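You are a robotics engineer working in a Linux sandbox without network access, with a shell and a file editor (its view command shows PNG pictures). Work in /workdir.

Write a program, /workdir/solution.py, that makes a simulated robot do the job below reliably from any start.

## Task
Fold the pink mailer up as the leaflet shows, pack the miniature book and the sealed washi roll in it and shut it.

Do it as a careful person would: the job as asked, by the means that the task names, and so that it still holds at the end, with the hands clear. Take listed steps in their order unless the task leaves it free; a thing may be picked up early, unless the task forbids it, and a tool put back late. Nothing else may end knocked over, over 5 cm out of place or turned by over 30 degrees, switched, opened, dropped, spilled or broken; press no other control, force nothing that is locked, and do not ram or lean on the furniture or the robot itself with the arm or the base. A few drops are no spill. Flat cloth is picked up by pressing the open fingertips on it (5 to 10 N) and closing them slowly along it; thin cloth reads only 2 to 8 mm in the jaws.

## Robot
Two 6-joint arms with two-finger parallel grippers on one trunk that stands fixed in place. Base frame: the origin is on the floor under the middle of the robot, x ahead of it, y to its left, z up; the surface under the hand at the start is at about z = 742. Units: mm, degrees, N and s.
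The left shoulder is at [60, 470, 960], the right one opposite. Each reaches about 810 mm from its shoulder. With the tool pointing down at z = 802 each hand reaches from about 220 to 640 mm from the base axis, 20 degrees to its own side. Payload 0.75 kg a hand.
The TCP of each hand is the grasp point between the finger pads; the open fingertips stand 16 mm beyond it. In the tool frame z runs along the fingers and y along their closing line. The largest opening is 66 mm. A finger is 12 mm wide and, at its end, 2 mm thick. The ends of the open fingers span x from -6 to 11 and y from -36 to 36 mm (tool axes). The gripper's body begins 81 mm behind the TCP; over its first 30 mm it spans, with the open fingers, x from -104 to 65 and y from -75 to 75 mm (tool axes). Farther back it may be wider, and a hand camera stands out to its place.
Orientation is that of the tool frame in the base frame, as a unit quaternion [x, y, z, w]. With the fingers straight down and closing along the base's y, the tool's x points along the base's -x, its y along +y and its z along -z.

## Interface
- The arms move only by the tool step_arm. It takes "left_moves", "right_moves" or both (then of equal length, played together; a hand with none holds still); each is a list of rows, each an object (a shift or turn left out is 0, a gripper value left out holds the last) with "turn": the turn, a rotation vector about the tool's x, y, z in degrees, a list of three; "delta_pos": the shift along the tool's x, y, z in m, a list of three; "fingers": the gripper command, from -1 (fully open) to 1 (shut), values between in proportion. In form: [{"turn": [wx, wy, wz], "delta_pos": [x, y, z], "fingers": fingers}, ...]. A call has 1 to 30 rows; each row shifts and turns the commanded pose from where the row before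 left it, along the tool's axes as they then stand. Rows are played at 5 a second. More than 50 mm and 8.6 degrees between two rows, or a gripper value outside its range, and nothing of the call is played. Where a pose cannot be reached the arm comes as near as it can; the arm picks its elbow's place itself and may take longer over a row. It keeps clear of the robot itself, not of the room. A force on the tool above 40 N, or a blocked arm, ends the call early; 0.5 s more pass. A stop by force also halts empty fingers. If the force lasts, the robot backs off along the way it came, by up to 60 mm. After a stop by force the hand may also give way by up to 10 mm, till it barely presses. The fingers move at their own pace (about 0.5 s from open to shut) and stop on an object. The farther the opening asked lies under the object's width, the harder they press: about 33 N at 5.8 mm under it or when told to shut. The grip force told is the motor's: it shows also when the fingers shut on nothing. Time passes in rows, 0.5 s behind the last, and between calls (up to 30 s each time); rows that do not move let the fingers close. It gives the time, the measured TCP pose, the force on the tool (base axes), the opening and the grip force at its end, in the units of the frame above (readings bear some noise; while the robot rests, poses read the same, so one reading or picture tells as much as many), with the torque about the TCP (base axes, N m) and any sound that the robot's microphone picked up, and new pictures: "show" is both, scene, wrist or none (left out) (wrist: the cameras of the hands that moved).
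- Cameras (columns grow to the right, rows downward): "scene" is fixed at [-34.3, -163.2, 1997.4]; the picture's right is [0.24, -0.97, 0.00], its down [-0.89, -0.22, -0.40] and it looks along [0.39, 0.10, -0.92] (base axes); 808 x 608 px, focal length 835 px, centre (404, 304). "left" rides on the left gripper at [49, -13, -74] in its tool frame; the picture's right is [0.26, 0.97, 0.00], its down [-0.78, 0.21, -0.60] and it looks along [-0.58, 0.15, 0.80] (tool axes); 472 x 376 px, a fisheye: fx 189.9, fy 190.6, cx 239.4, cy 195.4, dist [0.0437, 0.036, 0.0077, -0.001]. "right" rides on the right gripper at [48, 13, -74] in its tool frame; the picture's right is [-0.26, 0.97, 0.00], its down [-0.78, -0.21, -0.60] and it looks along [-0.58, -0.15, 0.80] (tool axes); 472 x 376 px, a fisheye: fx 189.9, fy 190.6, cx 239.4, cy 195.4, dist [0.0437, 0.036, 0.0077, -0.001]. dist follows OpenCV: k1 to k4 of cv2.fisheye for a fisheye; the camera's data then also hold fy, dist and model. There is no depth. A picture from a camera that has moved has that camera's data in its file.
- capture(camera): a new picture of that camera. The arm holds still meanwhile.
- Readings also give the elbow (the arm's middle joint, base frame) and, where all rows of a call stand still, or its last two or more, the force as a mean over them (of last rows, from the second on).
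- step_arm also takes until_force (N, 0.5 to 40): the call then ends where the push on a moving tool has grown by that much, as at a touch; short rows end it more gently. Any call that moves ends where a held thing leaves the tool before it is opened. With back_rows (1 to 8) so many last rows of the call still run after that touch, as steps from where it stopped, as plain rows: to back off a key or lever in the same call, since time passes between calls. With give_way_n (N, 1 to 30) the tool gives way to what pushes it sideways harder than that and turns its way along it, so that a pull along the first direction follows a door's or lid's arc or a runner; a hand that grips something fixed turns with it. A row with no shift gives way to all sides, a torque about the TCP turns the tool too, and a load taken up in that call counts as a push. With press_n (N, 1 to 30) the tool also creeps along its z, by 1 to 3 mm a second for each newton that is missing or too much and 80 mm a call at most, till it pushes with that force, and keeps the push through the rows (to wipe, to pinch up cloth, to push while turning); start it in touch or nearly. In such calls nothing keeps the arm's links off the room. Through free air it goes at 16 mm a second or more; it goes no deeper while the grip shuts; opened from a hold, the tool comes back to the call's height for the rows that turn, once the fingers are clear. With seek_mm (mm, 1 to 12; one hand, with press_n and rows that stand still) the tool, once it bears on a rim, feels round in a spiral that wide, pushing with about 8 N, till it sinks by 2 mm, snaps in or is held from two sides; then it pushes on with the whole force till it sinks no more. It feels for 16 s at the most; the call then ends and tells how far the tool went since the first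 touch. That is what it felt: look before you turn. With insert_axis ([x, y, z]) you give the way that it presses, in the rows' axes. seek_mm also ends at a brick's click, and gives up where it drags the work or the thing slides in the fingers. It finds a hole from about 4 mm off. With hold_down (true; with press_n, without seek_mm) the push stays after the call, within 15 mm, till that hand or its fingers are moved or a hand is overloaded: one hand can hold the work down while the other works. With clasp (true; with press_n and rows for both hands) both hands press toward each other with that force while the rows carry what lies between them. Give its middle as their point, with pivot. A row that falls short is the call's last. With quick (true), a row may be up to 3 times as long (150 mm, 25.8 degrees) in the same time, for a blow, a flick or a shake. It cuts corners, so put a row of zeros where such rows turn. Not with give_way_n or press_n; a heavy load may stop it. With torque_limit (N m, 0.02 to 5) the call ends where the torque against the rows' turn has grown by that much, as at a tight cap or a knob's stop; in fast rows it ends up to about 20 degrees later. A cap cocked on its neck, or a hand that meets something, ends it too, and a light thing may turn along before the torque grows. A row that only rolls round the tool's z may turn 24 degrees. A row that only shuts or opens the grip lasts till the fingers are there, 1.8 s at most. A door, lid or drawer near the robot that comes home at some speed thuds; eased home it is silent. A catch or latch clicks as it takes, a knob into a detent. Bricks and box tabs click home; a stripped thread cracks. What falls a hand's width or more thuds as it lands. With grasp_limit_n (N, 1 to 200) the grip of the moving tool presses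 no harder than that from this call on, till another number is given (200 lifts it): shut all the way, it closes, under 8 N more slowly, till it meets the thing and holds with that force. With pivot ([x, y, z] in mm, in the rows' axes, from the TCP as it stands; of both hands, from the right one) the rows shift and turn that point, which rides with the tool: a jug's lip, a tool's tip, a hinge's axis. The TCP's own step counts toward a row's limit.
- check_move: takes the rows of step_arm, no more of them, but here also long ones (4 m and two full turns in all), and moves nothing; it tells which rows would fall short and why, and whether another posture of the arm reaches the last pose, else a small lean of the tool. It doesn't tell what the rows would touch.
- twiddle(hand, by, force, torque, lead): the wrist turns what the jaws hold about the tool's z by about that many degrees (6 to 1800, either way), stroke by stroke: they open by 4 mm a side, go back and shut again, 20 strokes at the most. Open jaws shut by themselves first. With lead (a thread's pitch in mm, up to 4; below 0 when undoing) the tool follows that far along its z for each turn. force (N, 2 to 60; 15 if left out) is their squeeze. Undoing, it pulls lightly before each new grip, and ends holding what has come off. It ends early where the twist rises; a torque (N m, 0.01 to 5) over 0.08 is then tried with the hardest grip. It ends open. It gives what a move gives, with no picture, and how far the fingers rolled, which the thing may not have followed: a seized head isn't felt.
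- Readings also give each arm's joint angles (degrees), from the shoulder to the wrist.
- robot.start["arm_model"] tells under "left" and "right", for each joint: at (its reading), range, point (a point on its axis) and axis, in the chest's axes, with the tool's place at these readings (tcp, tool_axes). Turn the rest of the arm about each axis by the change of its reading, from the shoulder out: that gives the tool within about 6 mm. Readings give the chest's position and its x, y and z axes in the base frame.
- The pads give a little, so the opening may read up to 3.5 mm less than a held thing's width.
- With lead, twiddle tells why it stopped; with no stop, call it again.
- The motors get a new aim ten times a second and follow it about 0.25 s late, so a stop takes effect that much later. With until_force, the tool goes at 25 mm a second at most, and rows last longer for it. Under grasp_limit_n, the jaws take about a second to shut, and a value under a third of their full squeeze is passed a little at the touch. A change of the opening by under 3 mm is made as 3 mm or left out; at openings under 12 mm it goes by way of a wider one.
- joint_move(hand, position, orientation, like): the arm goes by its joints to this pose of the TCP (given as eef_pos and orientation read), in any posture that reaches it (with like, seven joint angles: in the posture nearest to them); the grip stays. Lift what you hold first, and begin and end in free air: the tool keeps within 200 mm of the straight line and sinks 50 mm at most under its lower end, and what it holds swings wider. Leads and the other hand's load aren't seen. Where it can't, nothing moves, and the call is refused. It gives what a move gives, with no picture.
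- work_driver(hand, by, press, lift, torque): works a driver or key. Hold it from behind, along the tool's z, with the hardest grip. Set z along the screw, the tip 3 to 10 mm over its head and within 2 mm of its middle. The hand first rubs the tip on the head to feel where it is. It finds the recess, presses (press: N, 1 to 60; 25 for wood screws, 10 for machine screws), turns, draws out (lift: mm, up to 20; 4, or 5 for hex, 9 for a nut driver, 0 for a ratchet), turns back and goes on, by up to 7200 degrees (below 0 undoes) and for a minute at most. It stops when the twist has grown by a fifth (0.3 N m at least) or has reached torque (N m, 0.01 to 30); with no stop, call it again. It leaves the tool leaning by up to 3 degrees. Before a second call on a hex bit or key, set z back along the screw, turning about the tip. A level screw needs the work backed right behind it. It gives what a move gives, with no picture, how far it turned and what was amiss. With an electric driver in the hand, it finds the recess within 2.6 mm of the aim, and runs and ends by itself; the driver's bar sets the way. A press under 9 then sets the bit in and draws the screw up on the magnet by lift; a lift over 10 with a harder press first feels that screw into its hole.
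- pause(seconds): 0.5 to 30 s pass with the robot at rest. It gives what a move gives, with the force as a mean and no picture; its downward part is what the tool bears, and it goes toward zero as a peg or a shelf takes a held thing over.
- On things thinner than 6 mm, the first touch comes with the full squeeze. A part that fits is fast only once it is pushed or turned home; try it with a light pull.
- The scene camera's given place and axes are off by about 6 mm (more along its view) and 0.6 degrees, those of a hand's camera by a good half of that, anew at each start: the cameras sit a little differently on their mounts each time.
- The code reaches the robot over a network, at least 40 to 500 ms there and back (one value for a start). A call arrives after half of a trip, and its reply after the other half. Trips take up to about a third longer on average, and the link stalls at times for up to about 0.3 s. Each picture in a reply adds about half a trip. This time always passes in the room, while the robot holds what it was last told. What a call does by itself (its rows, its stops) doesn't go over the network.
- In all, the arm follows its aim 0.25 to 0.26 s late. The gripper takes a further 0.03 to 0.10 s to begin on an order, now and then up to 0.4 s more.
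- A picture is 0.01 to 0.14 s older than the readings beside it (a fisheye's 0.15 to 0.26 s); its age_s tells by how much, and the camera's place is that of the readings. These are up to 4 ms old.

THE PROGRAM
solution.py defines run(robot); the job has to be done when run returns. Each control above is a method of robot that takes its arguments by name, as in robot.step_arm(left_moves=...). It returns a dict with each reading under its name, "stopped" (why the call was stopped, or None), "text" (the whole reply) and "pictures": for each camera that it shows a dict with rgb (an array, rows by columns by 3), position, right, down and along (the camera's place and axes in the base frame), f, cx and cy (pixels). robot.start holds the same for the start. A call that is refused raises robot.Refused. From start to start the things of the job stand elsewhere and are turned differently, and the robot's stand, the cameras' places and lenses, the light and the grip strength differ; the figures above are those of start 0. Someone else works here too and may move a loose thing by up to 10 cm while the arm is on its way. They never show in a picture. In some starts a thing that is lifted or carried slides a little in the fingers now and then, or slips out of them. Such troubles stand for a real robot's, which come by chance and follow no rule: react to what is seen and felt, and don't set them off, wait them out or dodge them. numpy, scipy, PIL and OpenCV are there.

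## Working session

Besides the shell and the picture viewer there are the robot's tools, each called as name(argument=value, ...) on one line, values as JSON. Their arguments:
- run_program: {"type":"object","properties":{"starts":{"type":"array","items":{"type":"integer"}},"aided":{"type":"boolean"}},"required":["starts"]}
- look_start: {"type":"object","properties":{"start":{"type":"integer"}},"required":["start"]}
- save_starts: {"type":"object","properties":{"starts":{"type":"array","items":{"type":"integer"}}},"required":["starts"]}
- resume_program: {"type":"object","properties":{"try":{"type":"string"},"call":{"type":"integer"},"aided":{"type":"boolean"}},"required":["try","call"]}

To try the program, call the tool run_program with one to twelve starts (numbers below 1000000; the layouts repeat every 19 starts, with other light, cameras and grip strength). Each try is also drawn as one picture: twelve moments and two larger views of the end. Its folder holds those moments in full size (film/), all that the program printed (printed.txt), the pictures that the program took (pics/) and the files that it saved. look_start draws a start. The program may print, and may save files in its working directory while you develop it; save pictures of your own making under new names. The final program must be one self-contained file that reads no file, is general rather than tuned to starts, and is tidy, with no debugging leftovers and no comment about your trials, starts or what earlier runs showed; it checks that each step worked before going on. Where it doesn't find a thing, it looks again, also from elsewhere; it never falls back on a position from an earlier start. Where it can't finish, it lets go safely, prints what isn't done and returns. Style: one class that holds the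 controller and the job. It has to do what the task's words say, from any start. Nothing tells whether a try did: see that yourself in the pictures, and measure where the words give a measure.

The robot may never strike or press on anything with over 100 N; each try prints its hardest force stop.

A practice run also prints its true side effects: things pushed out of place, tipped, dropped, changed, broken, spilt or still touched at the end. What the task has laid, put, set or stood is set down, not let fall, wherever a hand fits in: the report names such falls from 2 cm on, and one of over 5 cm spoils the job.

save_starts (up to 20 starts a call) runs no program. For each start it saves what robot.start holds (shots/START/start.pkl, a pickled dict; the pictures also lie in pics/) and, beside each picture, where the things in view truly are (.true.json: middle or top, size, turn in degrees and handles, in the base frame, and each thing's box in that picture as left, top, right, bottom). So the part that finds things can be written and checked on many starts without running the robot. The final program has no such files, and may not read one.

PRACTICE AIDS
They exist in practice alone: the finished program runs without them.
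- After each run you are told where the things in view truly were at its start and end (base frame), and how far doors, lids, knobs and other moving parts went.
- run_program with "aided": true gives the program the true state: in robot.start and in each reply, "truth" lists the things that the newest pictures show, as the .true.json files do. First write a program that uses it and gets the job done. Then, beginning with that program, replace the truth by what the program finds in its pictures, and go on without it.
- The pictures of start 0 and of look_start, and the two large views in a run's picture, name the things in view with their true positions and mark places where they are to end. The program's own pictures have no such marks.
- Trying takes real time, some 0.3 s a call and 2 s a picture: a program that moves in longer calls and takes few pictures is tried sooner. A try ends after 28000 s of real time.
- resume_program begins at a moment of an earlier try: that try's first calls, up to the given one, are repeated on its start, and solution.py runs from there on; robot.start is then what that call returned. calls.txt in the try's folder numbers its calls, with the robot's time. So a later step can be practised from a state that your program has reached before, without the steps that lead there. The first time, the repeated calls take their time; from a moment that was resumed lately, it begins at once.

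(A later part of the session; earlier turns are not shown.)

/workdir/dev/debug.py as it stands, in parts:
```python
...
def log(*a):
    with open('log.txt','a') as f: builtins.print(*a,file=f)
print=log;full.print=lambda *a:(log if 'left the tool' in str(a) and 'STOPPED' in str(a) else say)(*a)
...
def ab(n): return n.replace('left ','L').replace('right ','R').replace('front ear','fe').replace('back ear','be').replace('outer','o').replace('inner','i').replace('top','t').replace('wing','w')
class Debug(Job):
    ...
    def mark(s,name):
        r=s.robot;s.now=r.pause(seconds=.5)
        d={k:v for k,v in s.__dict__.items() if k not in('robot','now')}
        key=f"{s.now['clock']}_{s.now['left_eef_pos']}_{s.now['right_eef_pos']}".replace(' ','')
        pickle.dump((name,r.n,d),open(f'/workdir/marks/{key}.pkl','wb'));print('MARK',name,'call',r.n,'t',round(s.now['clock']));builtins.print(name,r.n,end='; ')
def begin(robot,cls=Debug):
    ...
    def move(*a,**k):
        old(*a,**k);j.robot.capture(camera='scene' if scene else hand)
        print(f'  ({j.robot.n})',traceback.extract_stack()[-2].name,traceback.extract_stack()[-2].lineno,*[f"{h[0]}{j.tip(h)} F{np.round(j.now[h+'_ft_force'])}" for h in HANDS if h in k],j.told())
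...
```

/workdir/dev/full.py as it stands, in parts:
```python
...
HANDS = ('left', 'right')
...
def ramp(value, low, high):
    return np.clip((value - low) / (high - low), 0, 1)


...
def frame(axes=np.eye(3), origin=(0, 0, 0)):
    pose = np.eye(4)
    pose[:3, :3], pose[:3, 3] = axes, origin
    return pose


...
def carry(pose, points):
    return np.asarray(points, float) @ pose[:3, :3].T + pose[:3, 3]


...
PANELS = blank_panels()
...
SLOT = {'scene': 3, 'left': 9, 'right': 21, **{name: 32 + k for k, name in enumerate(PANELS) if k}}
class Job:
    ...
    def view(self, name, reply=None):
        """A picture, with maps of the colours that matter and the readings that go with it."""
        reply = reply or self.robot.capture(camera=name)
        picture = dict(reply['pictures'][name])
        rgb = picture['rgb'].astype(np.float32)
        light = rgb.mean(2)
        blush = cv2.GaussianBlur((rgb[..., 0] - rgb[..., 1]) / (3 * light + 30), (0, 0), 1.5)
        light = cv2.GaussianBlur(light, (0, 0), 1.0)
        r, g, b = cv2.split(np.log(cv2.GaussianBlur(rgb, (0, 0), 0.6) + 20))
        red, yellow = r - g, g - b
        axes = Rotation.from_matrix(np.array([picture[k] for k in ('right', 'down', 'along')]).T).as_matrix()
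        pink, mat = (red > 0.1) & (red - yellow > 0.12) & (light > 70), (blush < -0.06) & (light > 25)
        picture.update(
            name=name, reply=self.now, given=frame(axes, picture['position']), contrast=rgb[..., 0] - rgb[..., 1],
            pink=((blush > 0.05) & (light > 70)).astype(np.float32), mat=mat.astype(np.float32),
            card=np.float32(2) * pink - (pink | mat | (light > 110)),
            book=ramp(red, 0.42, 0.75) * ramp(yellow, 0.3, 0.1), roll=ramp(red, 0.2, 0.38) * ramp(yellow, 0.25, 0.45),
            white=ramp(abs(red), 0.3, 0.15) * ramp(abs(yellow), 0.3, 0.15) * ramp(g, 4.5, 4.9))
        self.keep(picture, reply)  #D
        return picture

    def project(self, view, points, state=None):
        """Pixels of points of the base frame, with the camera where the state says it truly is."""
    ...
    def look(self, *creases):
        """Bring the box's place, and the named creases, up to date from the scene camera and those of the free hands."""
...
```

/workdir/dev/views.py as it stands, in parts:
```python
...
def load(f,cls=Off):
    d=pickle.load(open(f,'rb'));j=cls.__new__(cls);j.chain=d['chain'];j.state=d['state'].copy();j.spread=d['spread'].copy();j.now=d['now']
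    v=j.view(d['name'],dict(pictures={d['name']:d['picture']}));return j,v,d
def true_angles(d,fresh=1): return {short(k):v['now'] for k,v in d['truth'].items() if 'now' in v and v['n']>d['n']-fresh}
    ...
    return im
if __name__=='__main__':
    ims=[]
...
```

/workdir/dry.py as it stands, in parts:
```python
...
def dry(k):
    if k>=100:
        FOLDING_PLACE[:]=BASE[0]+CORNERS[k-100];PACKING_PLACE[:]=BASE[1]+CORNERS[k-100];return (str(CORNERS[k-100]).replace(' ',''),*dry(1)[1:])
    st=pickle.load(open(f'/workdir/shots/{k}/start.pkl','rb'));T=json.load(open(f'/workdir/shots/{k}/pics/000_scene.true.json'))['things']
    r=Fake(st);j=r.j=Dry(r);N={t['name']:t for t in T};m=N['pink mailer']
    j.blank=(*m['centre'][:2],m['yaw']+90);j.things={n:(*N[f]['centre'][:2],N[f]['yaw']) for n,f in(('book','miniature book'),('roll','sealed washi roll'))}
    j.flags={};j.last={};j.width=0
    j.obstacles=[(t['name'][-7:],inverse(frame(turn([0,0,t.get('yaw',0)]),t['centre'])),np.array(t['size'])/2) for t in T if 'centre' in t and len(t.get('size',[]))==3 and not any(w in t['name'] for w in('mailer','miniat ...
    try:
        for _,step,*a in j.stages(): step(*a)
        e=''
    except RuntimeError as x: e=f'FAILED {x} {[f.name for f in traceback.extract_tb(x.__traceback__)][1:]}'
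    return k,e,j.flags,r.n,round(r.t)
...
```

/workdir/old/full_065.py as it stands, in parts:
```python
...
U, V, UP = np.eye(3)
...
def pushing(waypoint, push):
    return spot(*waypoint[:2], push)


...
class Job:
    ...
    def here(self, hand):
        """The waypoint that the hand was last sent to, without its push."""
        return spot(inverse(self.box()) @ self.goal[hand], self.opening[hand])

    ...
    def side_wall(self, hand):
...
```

```bash
cd /workdir; cp dev/full.py old/full_065.py; sed -n '/MARK lwall/,/MARK roll/p' runs/065_start0/log.txt | cut -c1-140
```

```text
MARK lwall call 329 t 554
~  (334) low 13.2 [ -9.2 185.6   9. ] op40.2 F[-4  6  2] 
~  (335) [10.  0. 15.] [ -8.5 179.4  29.1] op40.0 F[-1  2 -4] 
~  (336) [22.  1. 15.] [ -8.9 168.5  53.1] op39.7 F[ 0  0 -4] 
~  (337) [35.  5. 16.] [ -9.5 147.7  78.7] op40.0 F[ 1  0 -4] 
~  (338) [48. 11. 18.] [ -9.6 118.4 100.9] op40.0 F[-5  7  1] 
~  (339) [60 13 45] [ -7.4  84.9 101.4] op34.3 F[-4  8  2] 
~  (340) [76 13 55] [-7.3 55.4 93.3] op31.3 F[-5 10  0] 
 (341) [89 13 65] [-4.6 36.1 78.4] op28.6 F[-5 12 2] 
 (346) fold Lo:41/nan n100,75 e9,2,0 Lt=15 Li=17 @361,-108 y-1 | off Li41/17 Lt4/15 front81/89
~  (350) (60, 3, 40) [  2.  121.8  63.3] op0.0 F[-3  3  3] 
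~  (351) (76, 6, 42) [  0.5 101.2  69.4] op0.0 F[-4  4  3] 
~  (352) (90, 10, 45) [-0.3 84.8 68.4] op0.0 F[-5  9  4] 
~  (353) (90, 35, 50) [-0.2 79.5 63.7] op0.0 F[ 0  6 10] 
 (354) (90, 75, 45) [-2.7 75.3 61.2] op0.0 F[-6 15 24] 
 (358) fold Lt:49/44 n49,42 e8,0,-1 Lo=51 Lt=44 @361,-108 y-1 | off Li34/18 Lo39/51 front81/90
~  (361) 55 [ -0.2 127.7  56.4] op61.6 F[-2  5  2] 
~  (362) 72 [ -0.7 105.7  65.1] op61.6 F[-3  6  1] 
~  (363) 90 [-0.6 84.5 66.2] op62.1 F[-6 15  4] 
~  (364) (92.5, 52, 50, 40, 24) [-3.8 73.  60.9] op50.8 F[-7 15  5] 
~  (365) (89.5, 50, 44, 0, 15) [-4.4 66.2 51. ] op43.7 F[-7 14  2] 
~  (366) (89.5, 36, 40, 0, 10) [-0.4 66.9 44. ] op41.3 F[-6 11  6] 
~  (367) (89.5, 23, 33, 0, 8) [ 4.  71.3 31.7] op32.1 F[-4 10  7] 
   STOPPED stopped in row 3 (left hand): the held thing left the tool; the commanded pose is now the 
~  (370) (89.5, 14, 27, 0, 8) [ 1.7 75.  15.3] op25.4 F[ 2 -1  4] 
 (371) pinched [0.1 83.6 16.6] op8.4 F[ 6 -12 -4] 
~  (372) drag 0 [-0.  83.7 16.6] op8.4 F[  6 -10  -4] 
~  (373) drag 8 [-0.1 83.7 16.5] op8.4 F[ 4 -8 13] 
~  (374) drag 14 [-0.  83.6 16.4] op8.4 F[-1  1 22] 
~  (375) drag 18 [-0.  83.6 16.3] op8.4 F[-1  2 26] 
 (380) fold Lo:92/90 n88,28 e5,5,0 back=84 Lfe=90 Lbe=90 Lo=90 Lt=70 Li=109 @364,-111 y-3 | off Li98/109 Lt82/70
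 (386) let_go  n114,39,157 e3,2,0  @361,-105 y0 | off Li98/109 Lt82/70
MARK rwall call 387 t 658
 (391) held [-56.6 35.7 37.3] op1.9 F[-2 3 2] 
 (394) hold  n68,101 e3,2,-0  @359,-107 y0 | off Li98/108 Lt82/70
 (399) drag  n94,135 e3,2,1  @366,-71 y0 | off Li98/108 Lt82/70
~  (405) low 18.6 [   3.9 -192.7    4.9] op41.3 F[-10 -13  12] 
~  (406) [10.  0. 18.] [   5.1 -184.9   25.7] op40.5 F[ 1 -5 -1] 
~  (407) [22.  1. 18.] [   5.  -170.5   49.9] op40.0 F[ 2 -3 -3] 
~  (408) [35.  5. 19.] [   4.  -148.    74.9] op40.0 F[ 1 -1 -4] 
~  (409) [48. 11. 21.] [   1.4 -117.3   95.5] op40.0 F[ 0 -2 -2] 
~  (410) [60 13 45] [ -4.2 -84.8 101.1] op34.3 F[-3 -3  2] 
~  (411) [76 13 55] [ -6.8 -56.3  93.8] op31.3 F[-3 -4  2] 
 (412) [89 13 65] [-8.4 -34.8 79.5] op28.4 F[-3 -4 2] 
 (417) fold Ro:38/nan n98,118 e3,1,0 Li=106 Ri=36 @367,-70 y1 | off Li98/106 Lt81/70
~  (420) (60, 3, 40) [   3.1 -122.5   63.8] op0.0 F[-3 -1  2] 
~  (421) (76, 6, 42) [   1.2 -100.3   71.7] op0.0 F[-2 -2  0] 
~  (422) (90, 10, 45) [  1.2 -82.6  71.9] op0.0 F[-4 -3  6] 
~  (423) (90, 35, 50) [ -2.2 -73.7  66.8] op0.0 F[ 0 -2  8] 
 (424) (90, 75, 45) [-2.5 -69.4 61. ] op0.0 F[1 -2 15] 
 (425) (90, 92, 40) [-2.5 -69.2 60.7] op0.0 F[2 0 19] 
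 (429) fold Rt:50/46 n108,99 e2,3,-0 Lo=83 Lt=52 Li=76 Ro=50 Rt=46 @367,-70 y1 | off Ri28/36 Li98/76 Lt81/52
~  (432) 55 [  -0.2 -129.3   56.8] op62.1 F[-2 -5  3] 
~  (433) 72 [   0.1 -106.7   64.5] op62.1 F[-1 -4  2] 
~  (434) 90 [ -0.3 -85.5  66.3] op62.4 F[ -4 -10   4] 
~  (435) (92.5, 52, 50, 40, 24) [ -4.2 -74.1  59.9] op51.6 F[-8 -9  8] 
~  (436) (89.5, 50, 44, 0, 15) [ -4.2 -66.4  49.9] op44.8 F[-5 -7  2] 
~  (437) (89.5, 36, 40, 0, 10) [ -0.6 -68.8  38.6] op39.7 F[-4 -6  4] 
   STOPPED stopped in row 4 (right hand): the held thing left the tool; the commanded pose is now the
~  (440) (89.5, 23, 33, 0, 8) [  0.5 -72.5  24.2] op32.9 F[-3 -7  4] 
   STOPPED stopped in row 3 (right hand): the held thing left the tool; the commanded pose is now the
~  (443) (89.5, 14, 27, 0, 8) [  1.5 -75.8  15. ] op25.9 F[-2 -5  5] 
 (444) pinched [-0.2 -84.6 16. ] op8.1 F[5 6 -4] 
~  (445) drag 0 [ -0.7 -84.8  16. ] op8.6 F[ 4  4 -6] 
~  (446) drag 8 [ -0.7 -84.8  15.9] op8.6 F[ 0  0 14] 
   <447> HEARD click, click
~  (447) drag 14 [ -0.6 -84.8  14.5] op8.6 F[-1 -2 22] 
 (452) fold Ro:90/90 n78,73 e5,0,-0 back=88 Rbe=90 Ro=90 Rt=80 Ri=99 @371,-68 y2 | off Li98/76 Lt81/53
 (457) drag  n111,59 e4,0,1  @368,-9 y-3 | off Li98/76 Lt81/53
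 (462) drag  n104,82 e4,-0,1  @379,-3 y0 | off Li98/76 Lt81/53
 (467) drag  n110,68 e5,0,1  @366,-10 y-2 | off Li98/76 Lt81/54
 (473) let_go  n110,47,89 e4,-0,1 Lo=52 Li=64 @380,-8 y-6 | off Li98/64 Lt81/51 Lo90/52
MARK roll call 474 t 808
```

```bash
cd /workdir/runs/065_start0; ls view34* view35* view38* | tr '\n' ' '; python3 ../../dev/views.py view345s.pkl view346l.pkl view357s.pkl view358l.pkl; grep -v '^~' log.txt | sed -n '1,45p' | cut -c1-130
```

```text
view345s.pkl view346l.pkl view357s.pkl view358l.pkl view380l.pkl view384s.pkl view385l.pkl view386r.pkl  (9) attempt  n252,103,158,67,141 e2,1,1  @341,9 y-15 
MARK aside call 10 t 27
 (14) find book 0.49 [ 458. -274.   -6.] [458.0, -277.0, 751.0] -5.0 0
 (17) near book 0.81 [ 461. -276.   -6.] [458.0, -277.0, 751.0] -5.0 0
 (19) near book 0.84 [ 461. -276.   -6.] [458.0, -277.0, 751.0] -5.0 0
 (22) taken [184.3 -250.3  4.5] op51.3 F[-2 -1 3] 
 (26) down [ 36.1 -445.   5.1] op51.3 F[2 0 5] 
 (33) put_book_aside  n251,115,115 e2,2,1  @341,9 y-15 
MARK bend call 34 t 62
 (41) hold_down  n201,118 e2,1,1  @341,9 y-15 
 (47) hold_down  n178 e2,2,1  @341,9 y-15 
 (51) drag  n191 e2,2,1  @368,-85 y-4 
 (55) drag  n193 e2,2,0  @368,-91 y-3 
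 (59) drag  n194 e3,1,1  @364,-96 y-1 
 (68) slide_blank  n251,110,115 e2,2,1  @366,-97 y-1 
 (76) tilted [-0.5 170.  23.3] op58.3 F[-2 3 18] 
 (81) fold Li:16/14 n235,197,112 e2,2,0 Li=14 @362,-100 y-2 
 (88) tilted [ -0.2 -167.1  24.2] op59.7 F[-3 -4 19] 
 (93) fold Ri:18/17 n207,207,52 e3,3,-0 Ri=17 @361,-94 y-1 
MARK lift call 94 t 172
 (101) tilted [79.3 -98.6 18. ] op53.5 F[-3 -5 18] 
 (106) fold Rbe:15/17 n212,205,91 e3,2,0 Rbe=17 @361,-92 y-1 
 (113) tilted [-81.5 -98.1 18.3] op52.7 F[-4 -6 21] 
 (118) fold Rfe:22/17 n178,206,148 e2,2,1 Rfe=17 @362,-89 y-2 
 (126) hold_down  n226,159 e2,1,1  @363,-89 y-2 
 (144) fold back:45/43 n219,79 e2,2,0 back=43 @361,-89 y-2 
 (153) hold_down  n207,92 e2,1,0  @361,-89 y-2 
 (171) fold front:40/39 n143,116 e2,2,0 front=39 @371,-87 y3 
MARK crease call 176 t 322
 (183) hold_down  n154,111 e2,2,0  @371,-88 y3 
 (189) hold_down  n158 e2,2,0  @371,-88 y3 
 (193) drag  n152 e2,1,0  @367,-94 y0 
 (202) slide_blank  n212,84,84 e3,2,0  @367,-95 y0 
 (209) hold_down  n174,81 e2,2,1  @370,-97 y0 
 (226) fold back:86/84 n117,22 e4,1,0 back=84 Lbe=-13 Rbe=-8 @369,-97 y0 
 (245) fold front:88/nan n73,84 e4,2,0 Lfe=-10 Rfe=-4 @369,-97 y0 
MARK rears call 246 t 438
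 (257) pinched [52.8 -71.7 40. ] op4.1 F[-2 -3 3] 
 (262) fold Rbe:90/92 n98,85 e6,0,-1 Rbe=92 @368,-97 y0 
 (273) pinched [-48.9 -68.6 40.8] op4.1 F[4 3 3] 
 (278) fold Rfe:87/91 n109,100 e7,2,-0 Rfe=91 @369,-97 y0 | off Lbe-21/-13
 (283) right_ears  n127,69,100 e5,2,0  @369,-97 y0 | off Lbe-21/-13
MARK lears call 284 t 489
 (288) held [-54.3 -36.4 37.3] op2.2 F[-1 -3 3] 
 (291) hold  n45,53 e5,3,0 front=89 @372,-97 y0 | off front80/89
```

View /workdir/tmp/a.png

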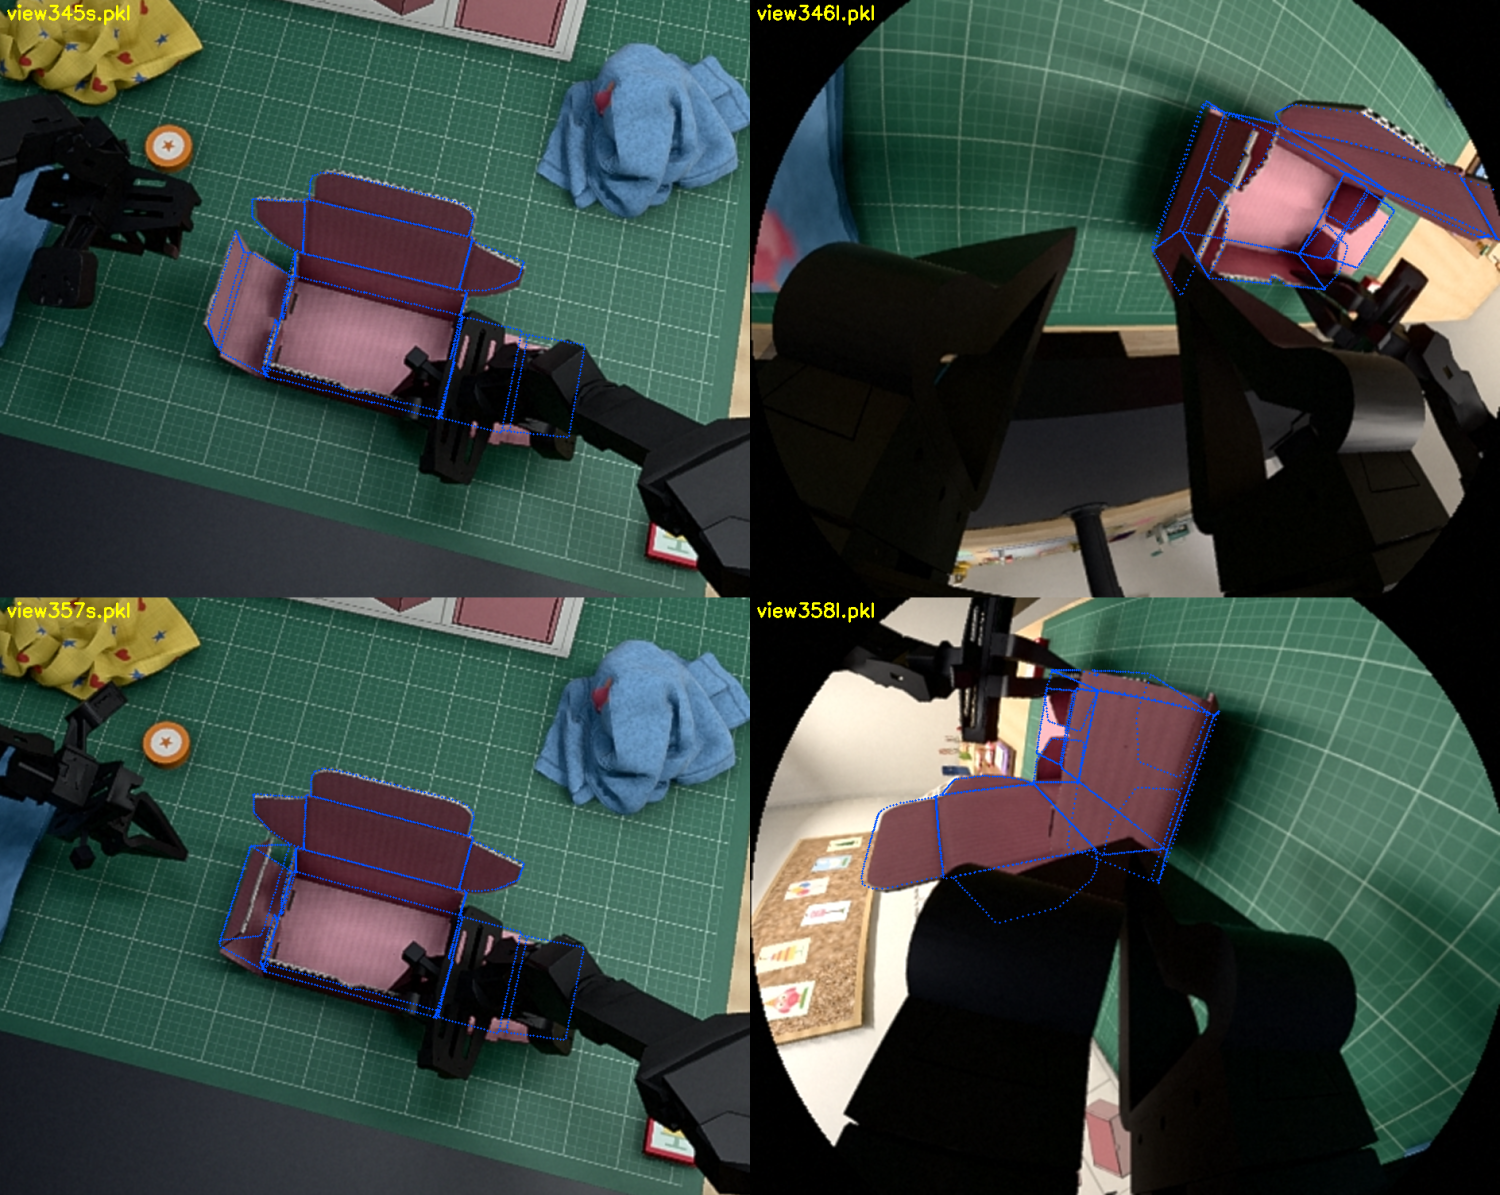

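```bash
cd /workdir; cat > tmp/px.py <<'EOF'
import sys;sys.path.insert(0,'/workdir/dev')
from views import *
import builtins;print=builtins.print
j,v,d=load('/workdir/runs/065_start0/view357s.pkl')
for w in(20,60):
    p=j.project(v,carry(j.box(),[[-58,w,0]]))[0].round().astype(int)
    print([tuple(int(x) for x in v['rgb'][p[1]+k,p[0]]) for k in range(-12,10,2)])
ims=[]
for f in('view357s','view346l','view358l'):
    j,v,d=load(f'/workdir/runs/065_start0/{f}.pkl');rgb=cv2.GaussianBlur(v['rgb'].astype(np.float32),(0,0),1.0)
    if v['name']=='scene':
        c=j.project(v,carry(j.box(),[[0,0,0]]))[0].astype(int);rgb=cv2.resize(rgb[c[1]-94:c[1]+94,c[0]-118:c[0]+118],None,fx=2,fy=2,interpolation=cv2.INTER_NEAREST)
    dd=rgb[...,0]-rgb[...,1];o=np.zeros_like(rgb);o[...,2]=np.clip(dd*8,0,255);o[...,1]=np.clip(-dd*8,0,255)
    ims.append(np.vstack([255*(rgb[...,::-1]/255)**.5,o]))
cv2.imwrite('/workdir/tmp/a.png',np.hstack(ims))
EOF
python3 tmp/px.py
```

```text
[(139, 103, 115), (83, 73, 76), (20, 5, 5), (28, 8, 6), (28, 8, 5), (24, 6, 3), (21, 5, 4), (7, 13, 7), (14, 38, 32), (14, 42, 33), (16, 46, 38)]
[(149, 128, 134), (34, 29, 29), (23, 9, 8), (28, 9, 7), (25, 6, 3), (24, 5, 3), (13, 6, 3), (13, 31, 26), (12, 41, 33), (12, 40, 34), (20, 50, 41)][ WARN:0@0.250] global loadsave.cpp:1063 imwrite_ Unsupported depth image for selected encoder is fallbacked to CV_8U.
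```

View /workdir/tmp/a.png

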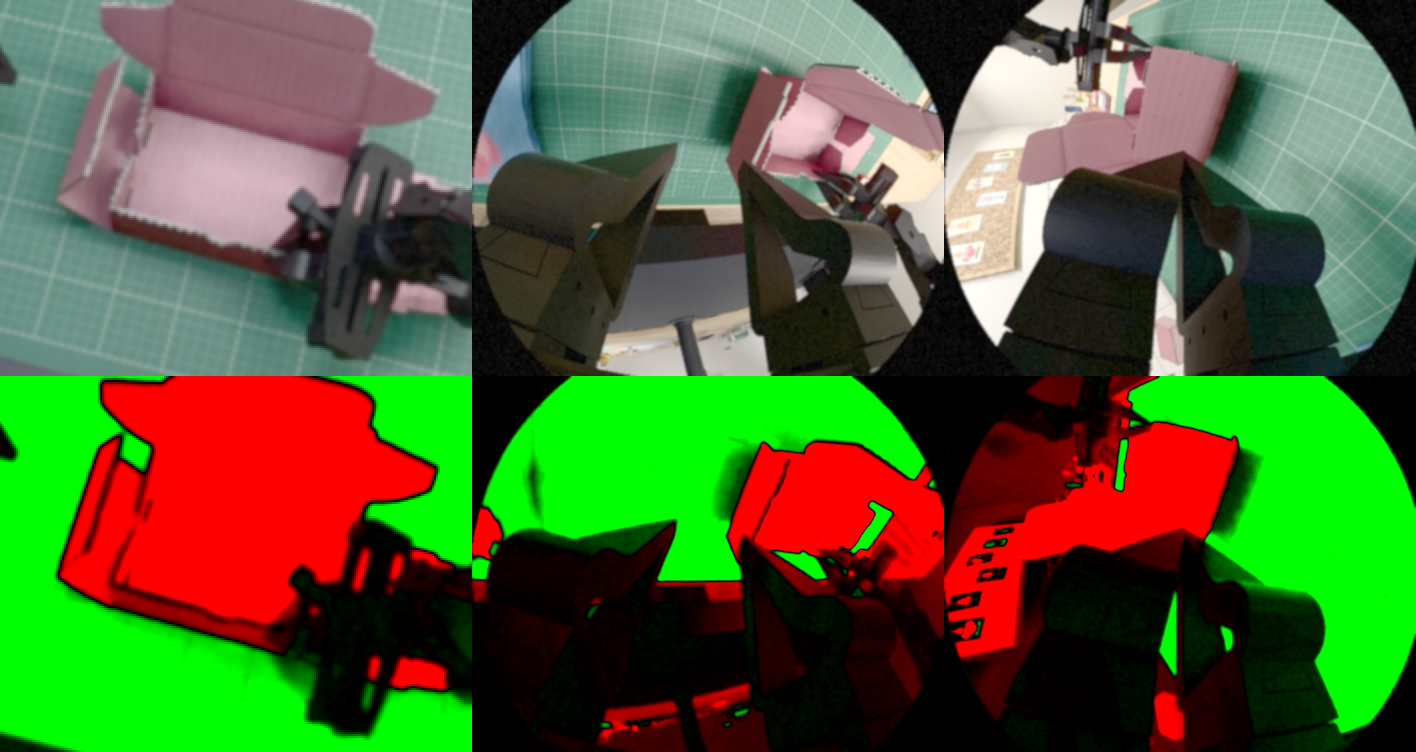

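```bash
cd /workdir; python3 - <<'EOF'
s=open('dev/full.py').read()
def between(a,b,new):
    global s
    i=s.index(a);k=s.index(b,i);s=s[:i]+new+s[k:]
between("        light = rgb.mean(2)\n","            book=ramp(red",'''        contrast = rgb[..., 0] - rgb[..., 1]
        blush = cv2.GaussianBlur(contrast, (0, 0), 1.2)
        r, g, b = cv2.split(np.log(cv2.GaussianBlur(rgb, (0, 0), 0.6) + 20))
        red, yellow = r - g, g - b
        pink, mat = (blush > 12) & (red > 0.1) & (red - yellow > 0.12), (blush < -10) & (red < -0.15)
        axes = Rotation.from_matrix(np.array([picture[k] for k in ('right', 'down', 'along')]).T).as_matrix()
        picture.update(
            name=name, reply=self.now, given=frame(axes, picture['position']), contrast=contrast,
            pink=pink.astype(np.float32), mat=mat.astype(np.float32), card=np.float32(2) * pink - (pink | mat | (g > 4.85)),
''')
open('dev/full.py','w').write(s)
EOF
cat > tmp/bench.py <<'EOF'
import sys,re;sys.path.insert(0,'/workdir/dev')
from views import *
import builtins;print=builtins.print
import importlib.util
def mod(p):
    sp=importlib.util.spec_from_file_location('m',p);m=importlib.util.module_from_spec(sp);sp.loader.exec_module(m);return m
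def looks(run):
    fs=sorted(glob.glob(f'/workdir/runs/{run}/view*.pkl'));G=[]
    for f in fs:
        d=pickle.load(open(f,'rb'))
        if 'look' not in d['where']: continue
        if d['name']=='scene': G.append([])
        G[-1].append(d)
    return G
def replay(M,g,creases,noise=0):
    class J(M.Job):
        scanned=note=keep=looked=lambda *a:None
        def view(s,name): d=[x for x in g if x['name']==name][0];s.now=d['now'];return M.Job.view(s,name,dict(pictures={name:d['picture']}))
        def looked(s,f,c): s.f=f
    j=J.__new__(J);d=g[0];j.chain=d['chain'];j.state=d['state'].copy();j.spread=d['spread'].copy()
    j.push={h:np.zeros(3)+(h not in[x['name'] for x in g]) for h in HANDS};j.look(*creases);return j
def main(run):
    L={int(m[1]):m for m in re.finditer(r'\((\d+)\) (\w+) (\w+:)?',open(f'/workdir/runs/{run}/log.txt').read())};A={ab(k):k for k in PANELS}
    Ms=[mod(p) for p in sys.argv[2:]];out=[];base=None
    for g in looks(run):
        d=g[-1];m=d['truth']['pink mailer'];T=np.array([*m['centre'][:2],m['yaw']+90]);l=L.get(d['n'])
        if not l: continue
        cr=[A[l[3][:-1]]] if l[3] else [];js=[replay(M,g,cr) for M in Ms];e=[j.state[:3]-T for j in js]
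        if base is None and l[2]=='slide_blank': base=e[0]
        if d['n']>200: out.append(np.array(e)-base);VERB and print(d['n'],l[2],l[3] or '',*[f"| {x-base} n{[f[0] for f in j.f]} {[round(j.state[SLOT[c]]) for c in cr]}" for x,j in zip(e,js)],[true_angles(d,3).get(c) for c in cr])
    print(run,'rms',np.sqrt((np.array(out)**2).mean(0)).tolist().__repr__()[:0],*np.sqrt((np.array(out)**2).mean(0)),'max',*np.abs(out).max(0))
VERB=',' not in sys.argv[1]
from multiprocessing import Pool
if __name__=='__main__': Pool(2).map(main,[r for r in sys.argv[1].split(',') if r])
EOF
export OMP_NUM_THREADS=1; time python3 tmp/bench.py 065_start0 old/full_065.py dev/full.py
```

```text
202 slide_blank  | [ 0.3  0.4 -0.6] n[212, 84, 84] [] | [-0.   0.4 -0.6] n[232, 94, 88] [] []
209 hold_down  | [-0.  -0.3 -0.2] n[174, 81] [] | [-0.5 -0.3 -0.2] n[197, 84] [] []
226 fold back: | [ 1.8 -0.4 -0.6] n[117, 22] [86] | [-0.1  0.2 -0.4] n[190, 129] [85] [83.9]
245 fold front: | [ 1.8 -0.1 -0.5] n[73, 84] [88] | [ 0.3  0.  -0.3] n[181, 100] [88] [None]
262 fold Rbe: | [ 4.  -1.6 -1.5] n[98, 85] [90] | [ 0.9 -0.  -0.6] n[214, 107] [89] [92.5]
278 fold Rfe: | [ 4.3 -0.3 -1.3] n[109, 100] [87] | [ 1.4  0.4 -0.3] n[196, 151] [87] [91.4]
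283 right_ears  | [ 3.2 -0.3 -0.6] n[127, 69, 100] [] | [ 1.6  0.4 -0.3] n[211, 92, 158] [] []
291 hold  | [ 3.1  0.7 -0.4] n[45, 53] [] | [ 1.8  0.9 -0.6] n[173, 70] [] []
296 drag  | [6.2 0.5 1. ] n[48, 52] [] | [ 1.4  1.  -0.3] n[161, 73] [] []
312 fold Lbe: | [4.2 1.1 0.4] n[96, 25] [90] | [ 1.5  0.3 -0.3] n[217, 47] [90] [92.2]
328 fold Lfe: | [6.9 1.2 0.9] n[85, 26] [88] | [ 1.9  1.1 -0.5] n[209, 116] [88] [92.1]
346 fold Lo: | [ 6.5 -0.1 -0.6] n[100, 75] [41] | [ 2.7  0.6 -0.7] n[218, 127] [47] [None]
358 fold Lt: | [ 6.2 -1.5 -1.4] n[49, 42] [49] | [ 1.9  0.9 -0.5] n[227, 51] [49] [43.5]
380 fold Lo: | [ 3.   2.8 -0.8] n[88, 28] [92] | [ 1.5  0.9 -1.1] n[228, 99] [90] [89.8]
386 let_go  | [ 0.6 -0.  -0.4] n[114, 39, 157] [] | [ 0.7  0.6 -1. ] n[255, 100, 117] [] []
394 hold  | [ 0.5  0.1 -0.9] n[68, 101] [] | [ 0.3  0.3 -0.8] n[164, 104] [] []
399 drag  | [ 0.7 -0.3 -0.2] n[94, 135] [] | [ 0.4  0.1 -0.2] n[189, 137] [] []
417 fold Ro: | [ 1.1 -0.8 -0.7] n[98, 118] [38] | [ 0.3 -0.7 -0.6] n[215, 193] [36] [None]
429 fold Rt: | [-0.2  1.5 -1. ] n[108, 99] [50] | [-0.1  0.4 -1.2] n[209, 115] [47] [46.2]
452 fold Ro: | [ 2.3 -1.7 -1. ] n[78, 73] [90] | [ 0.6 -1.8 -0.7] n[193, 96] [90] [89.6]
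457 drag  | [ 2.1 -1.6 -0.3] n[111, 59] [] | [ 0.1 -1.9  0. ] n[218, 83] [] []
462 drag  | [ 1.8 -2.  -0.1] n[104, 82] [] | [ 0.  -2.1 -0. ] n[210, 110] [] []
467 drag  | [ 2.2 -1.7 -0.3] n[110, 68] [] | [ 0.3 -1.8  0.1] n[213, 88] [] []
473 let_go  | [ 1.6 -2.2 -0. ] n[110, 47, 89] [] | [-0.1 -2.1  0.6] n[233, 36, 113] [] []
497 pack  | [ 1.5 -2.1 -0.4] n[112, 46, 101] [] | [ 0.6 -1.8 -0.2] n[238, 61, 138] [] []
531 pack  | [ 1.3 -1.7 -0.2] n[109, 14, 57] [] | [-0.1 -1.7 -0. ] n[237, 83, 102] [] []
557 attempt  | [ 0.7 -2.3 -0.8] n[107, 45, 61] [] | [-0.4 -2.  -0.8] n[238, 74, 92] [] []
571 attempt  | [-0.2 -2.3 -0.4] n[112, 39, 81] [] | [ 0.  -2.  -0.2] n[238, 57, 95] [] []
065_start0 rms  [3.2 1.4 0.7] [1.1 1.2 0.6] max [6.9 2.8 1.5] [2.7 2.1 1.2]
real	0m56.166s
user	0m55.725s
sys	0m0.390s
```

```bash
cd /workdir; cat > solution.py <<'EOF'
import sys; sys.path.insert(0,'/workdir/dev'); sys.path.insert(0,'/workdir/old')
import full_065; sys.modules['full']=full_065
from debug import *
def run(robot):
    j,at=begin(robot);j.dump=0;j.LEVEL=0
    note=j.note
    class Done(Exception): pass
    def n2(label,hand,level=1):
        note(label,hand,level)
        if label=='drag 18': raise Done
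    j.note=n2
    try: j.side_wall('left')
    except Done: pass
    del j.note
    j.mark('drag');j.LEVEL=2;j.shown={};j.note('now','left')
    w=j.here('left')
    for sq,force in ((14,24),(14,30),(22,32),(8,24)):
        j.move(speed=2,rest=2,squeeze=sq,left=pushing(w,-UP*force));j.note(f'{sq} {force}','left')
    print=__builtins__['print'] if isinstance(__builtins__,dict) else __builtins__.print
    print(''.join(open('log.txt').readlines()[-12:]))
EOF
```

```text
(no output)
```

resume_program(try="runs/065_start0", call=329, aided=true)

```text
start 0: the program ran to its end; ended at 656 s after 58 calls; force stops 0; side effects: mailer is still touched; mailer front is still touched; mailer left side is still touched; mailer left inner is still touched; picture: runs/066_start0/film.png
truly, at the start (base frame, mm): pink mailer middle [341.0, 9.0, 743.0], turned -105.0 degrees; miniature book middle [458.0, -277.0, 751.0], turned -5.0 degrees; pink mailer inside top [345.0, 8.0, 745.0], turned -105.0 degrees; sealed washi roll middle [524.0, 143.0, 750.0], turned -107.0 degrees; pink mailer left front ear middle [289.0, 135.0, 743.0], turned to -0.0 degrees (shut 90.0, open 0.0); pink mailer left outer wall middle [371.0, 123.0, 743.0], turned to -0.0 degrees (shut 90.0, open 0.0); pink mailer left wall top middle [379.0, 155.0, 743.0], turned to 0.0 degrees (shut 90.0, open 0.0); pink mailer left inner wall middle [387.0, 186.0, 743.0], turned to 0.0 degrees (shut 90.0, open 0.0); pink mailer right inner wall middle [294.0, -168.0, 743.0], turned to 0.0 degrees (shut 90.0, open 0.0); pink mailer right wall top middle [303.0, -137.0, 743.0], turned to 0.0 degrees (shut 90.0, open 0.0); pink mailer right back ear middle [393.0, -117.0, 743.0],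 turned to 0.0 degrees (shut 90.0, open 0.0); folded blue t-shirt middle [369.0, 320.0, 773.0], turned -89.0 degrees; pink mailer front wall middle [260.0, 30.0, 743.0], turned to 0.0 degrees (shut 90.0, open 0.0); pink mailer right outer wall middle [311.0, -105.0, 743.0], turned to -0.0 degrees (shut 90.0, open 0.0); pink mailer left back ear middle [448.0, 93.0, 743.0], turned to 0.0 degrees (shut 90.0, open 0.0); pink mailer right lid wing middle [476.0, -128.0, 743.0], turned to 0.0 degrees (shut 90.0, open 0.0)
truly, at the end (base frame, mm): pink mailer middle [364.0, -110.0, 743.0], turned -93.0 degrees; miniature book middle [268.0, -431.0, 751.0], turned -90.0 degrees; pink mailer inside top [368.0, -110.0, 745.0], turned -93.0 degrees; sealed washi roll middle [524.0, 143.0, 750.0], turned -107.0 degrees; pink mailer left outer wall middle [368.0, -21.0, 773.0], turned to 89.6 degrees (shut 90.0, open 0.0); pink mailer left inner wall middle [368.0, -28.0, 774.0], turned to 94.6 degrees (shut 90.0, open 0.0); pink mailer left front ear middle [338.0, -23.0, 772.0], turned to 89.5 degrees (shut 90.0, open 0.0); pink mailer left back ear middle [399.0, -26.0, 772.0], turned to 89.5 degrees (shut 90.0, open 0.0); pink mailer left wall top middle [368.0, -25.0, 803.0], turned to 85.9 degrees (shut 90.0, open 0.0); pink mailer right front ear middle [330.0, -193.0, 772.0], turned to 91.3 degrees (shut 90.0, open 0.0); pink mailer front wall middle [310.0, -107.0, 773.0], turned to 89.9 degrees (shut 90.0, open 0.0); pink mailer right back ear middle [392.0, -195.0, 772.0], turned to 92.3 degrees (shut 90.0, open 0.0); pink mailer right outer wall middle [359.0, -228.0, 744.0], turned to 0.1 degrees (shut 90.0, open 0.0); pink mailer back wall middle [419.0, -112.0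, 773.0], turned to 87.9 degrees (shut 90.0, open 0.0); pink mailer left lid wing middle [427.0, -14.0, 855.0], turned to 0.4 degrees (shut 90.0, open 0.0); pink mailer right wall top middle [357.0, -261.0, 744.0], turned to 1.0 degrees (shut 90.0, open 0.0)
truly, parts that move: pink mailer left front ear turns from 90 (shut) to 0 (open) degrees: -0 at the start, -26.2 to 172 on the way, 89.5 at the end; pink mailer left outer wall turns from 90 (shut) to 0 (open) degrees: -0 at the start, -0.3 to 91.2 on the way, 89.6 at the end; pink mailer left wall top turns from 90 (shut) to 0 (open) degrees: 0 at the start, 0 to 91.8 on the way, 85.9 at the end; pink mailer left inner wall turns from 90 (shut) to 0 (open) degrees: 0 at the start, 0 to 110 on the way, 94.6 at the end; pink mailer right inner wall turns from 90 (shut) to 0 (open) degrees: 0 at the start, -0.2 to 42.9 on the way, 16.7 at the end; pink mailer right wall top turns from 90 (shut) to 0 (open) degrees: 0 at the start, 0 to 8.8 on the way, 1 at the end; pink mailer right back ear turns from 90 (shut) to 0 (open) degrees: 0 at the start, -28.5 to 172 on the way, 92.3 at the end; pink mailer front wall turns from 90 (shut) to 0 (open) degrees: 0 at the start, 0 to 148.9 on the way, 89.9 at the end
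drag 378;  (373) pinched [1.1 82.2 18.9] op8.4 F[ 6 -12  0] 
~  (374) drag 0 [ 0.9 82.3 18.9] op8.4 F[  5 -10  -1] 
~  (375) drag 8 [ 0.4 82.9 18.9] op8.4 F[-1 -1 15] 
~  (376) drag 14 [ 0.5 82.7 18.6] op8.4 F[-2  1 26] 
~  (377) drag 18 [ 0.4 82.4 18.4] op8.4 F[-4  7 28] 
MARK drag call 378 t 649
 (379) now [0.4 82.4 18.2] op8.4 F[-5 8 28] front=90 back=84 Lfe=90 Lbe=90 Lo=90 Lt=77 Li=104 Rfe=91 Rbe=92 @364,-111 y-3
   <380> HEARD click, click
 (381) 14 24 [0.4 82.4 17.6] op8.4 F[-5 9 32] back=87 Lt=81 Li=99 @364,-111 y-3
 (383) 14 30 [0.4 82.5 17.1] op8.4 F[-3 4 37] @364,-111 y-3
 (385) 22 32 [-0.9 83.  9.3] op8.9 F[-2 2 31] Lt=85 Li=96 @364,-111 y-3
 (387) 8 24 [-3.2 83.7 2.5] op9.2 F[5 -9 12] @364,-110 y-3
```

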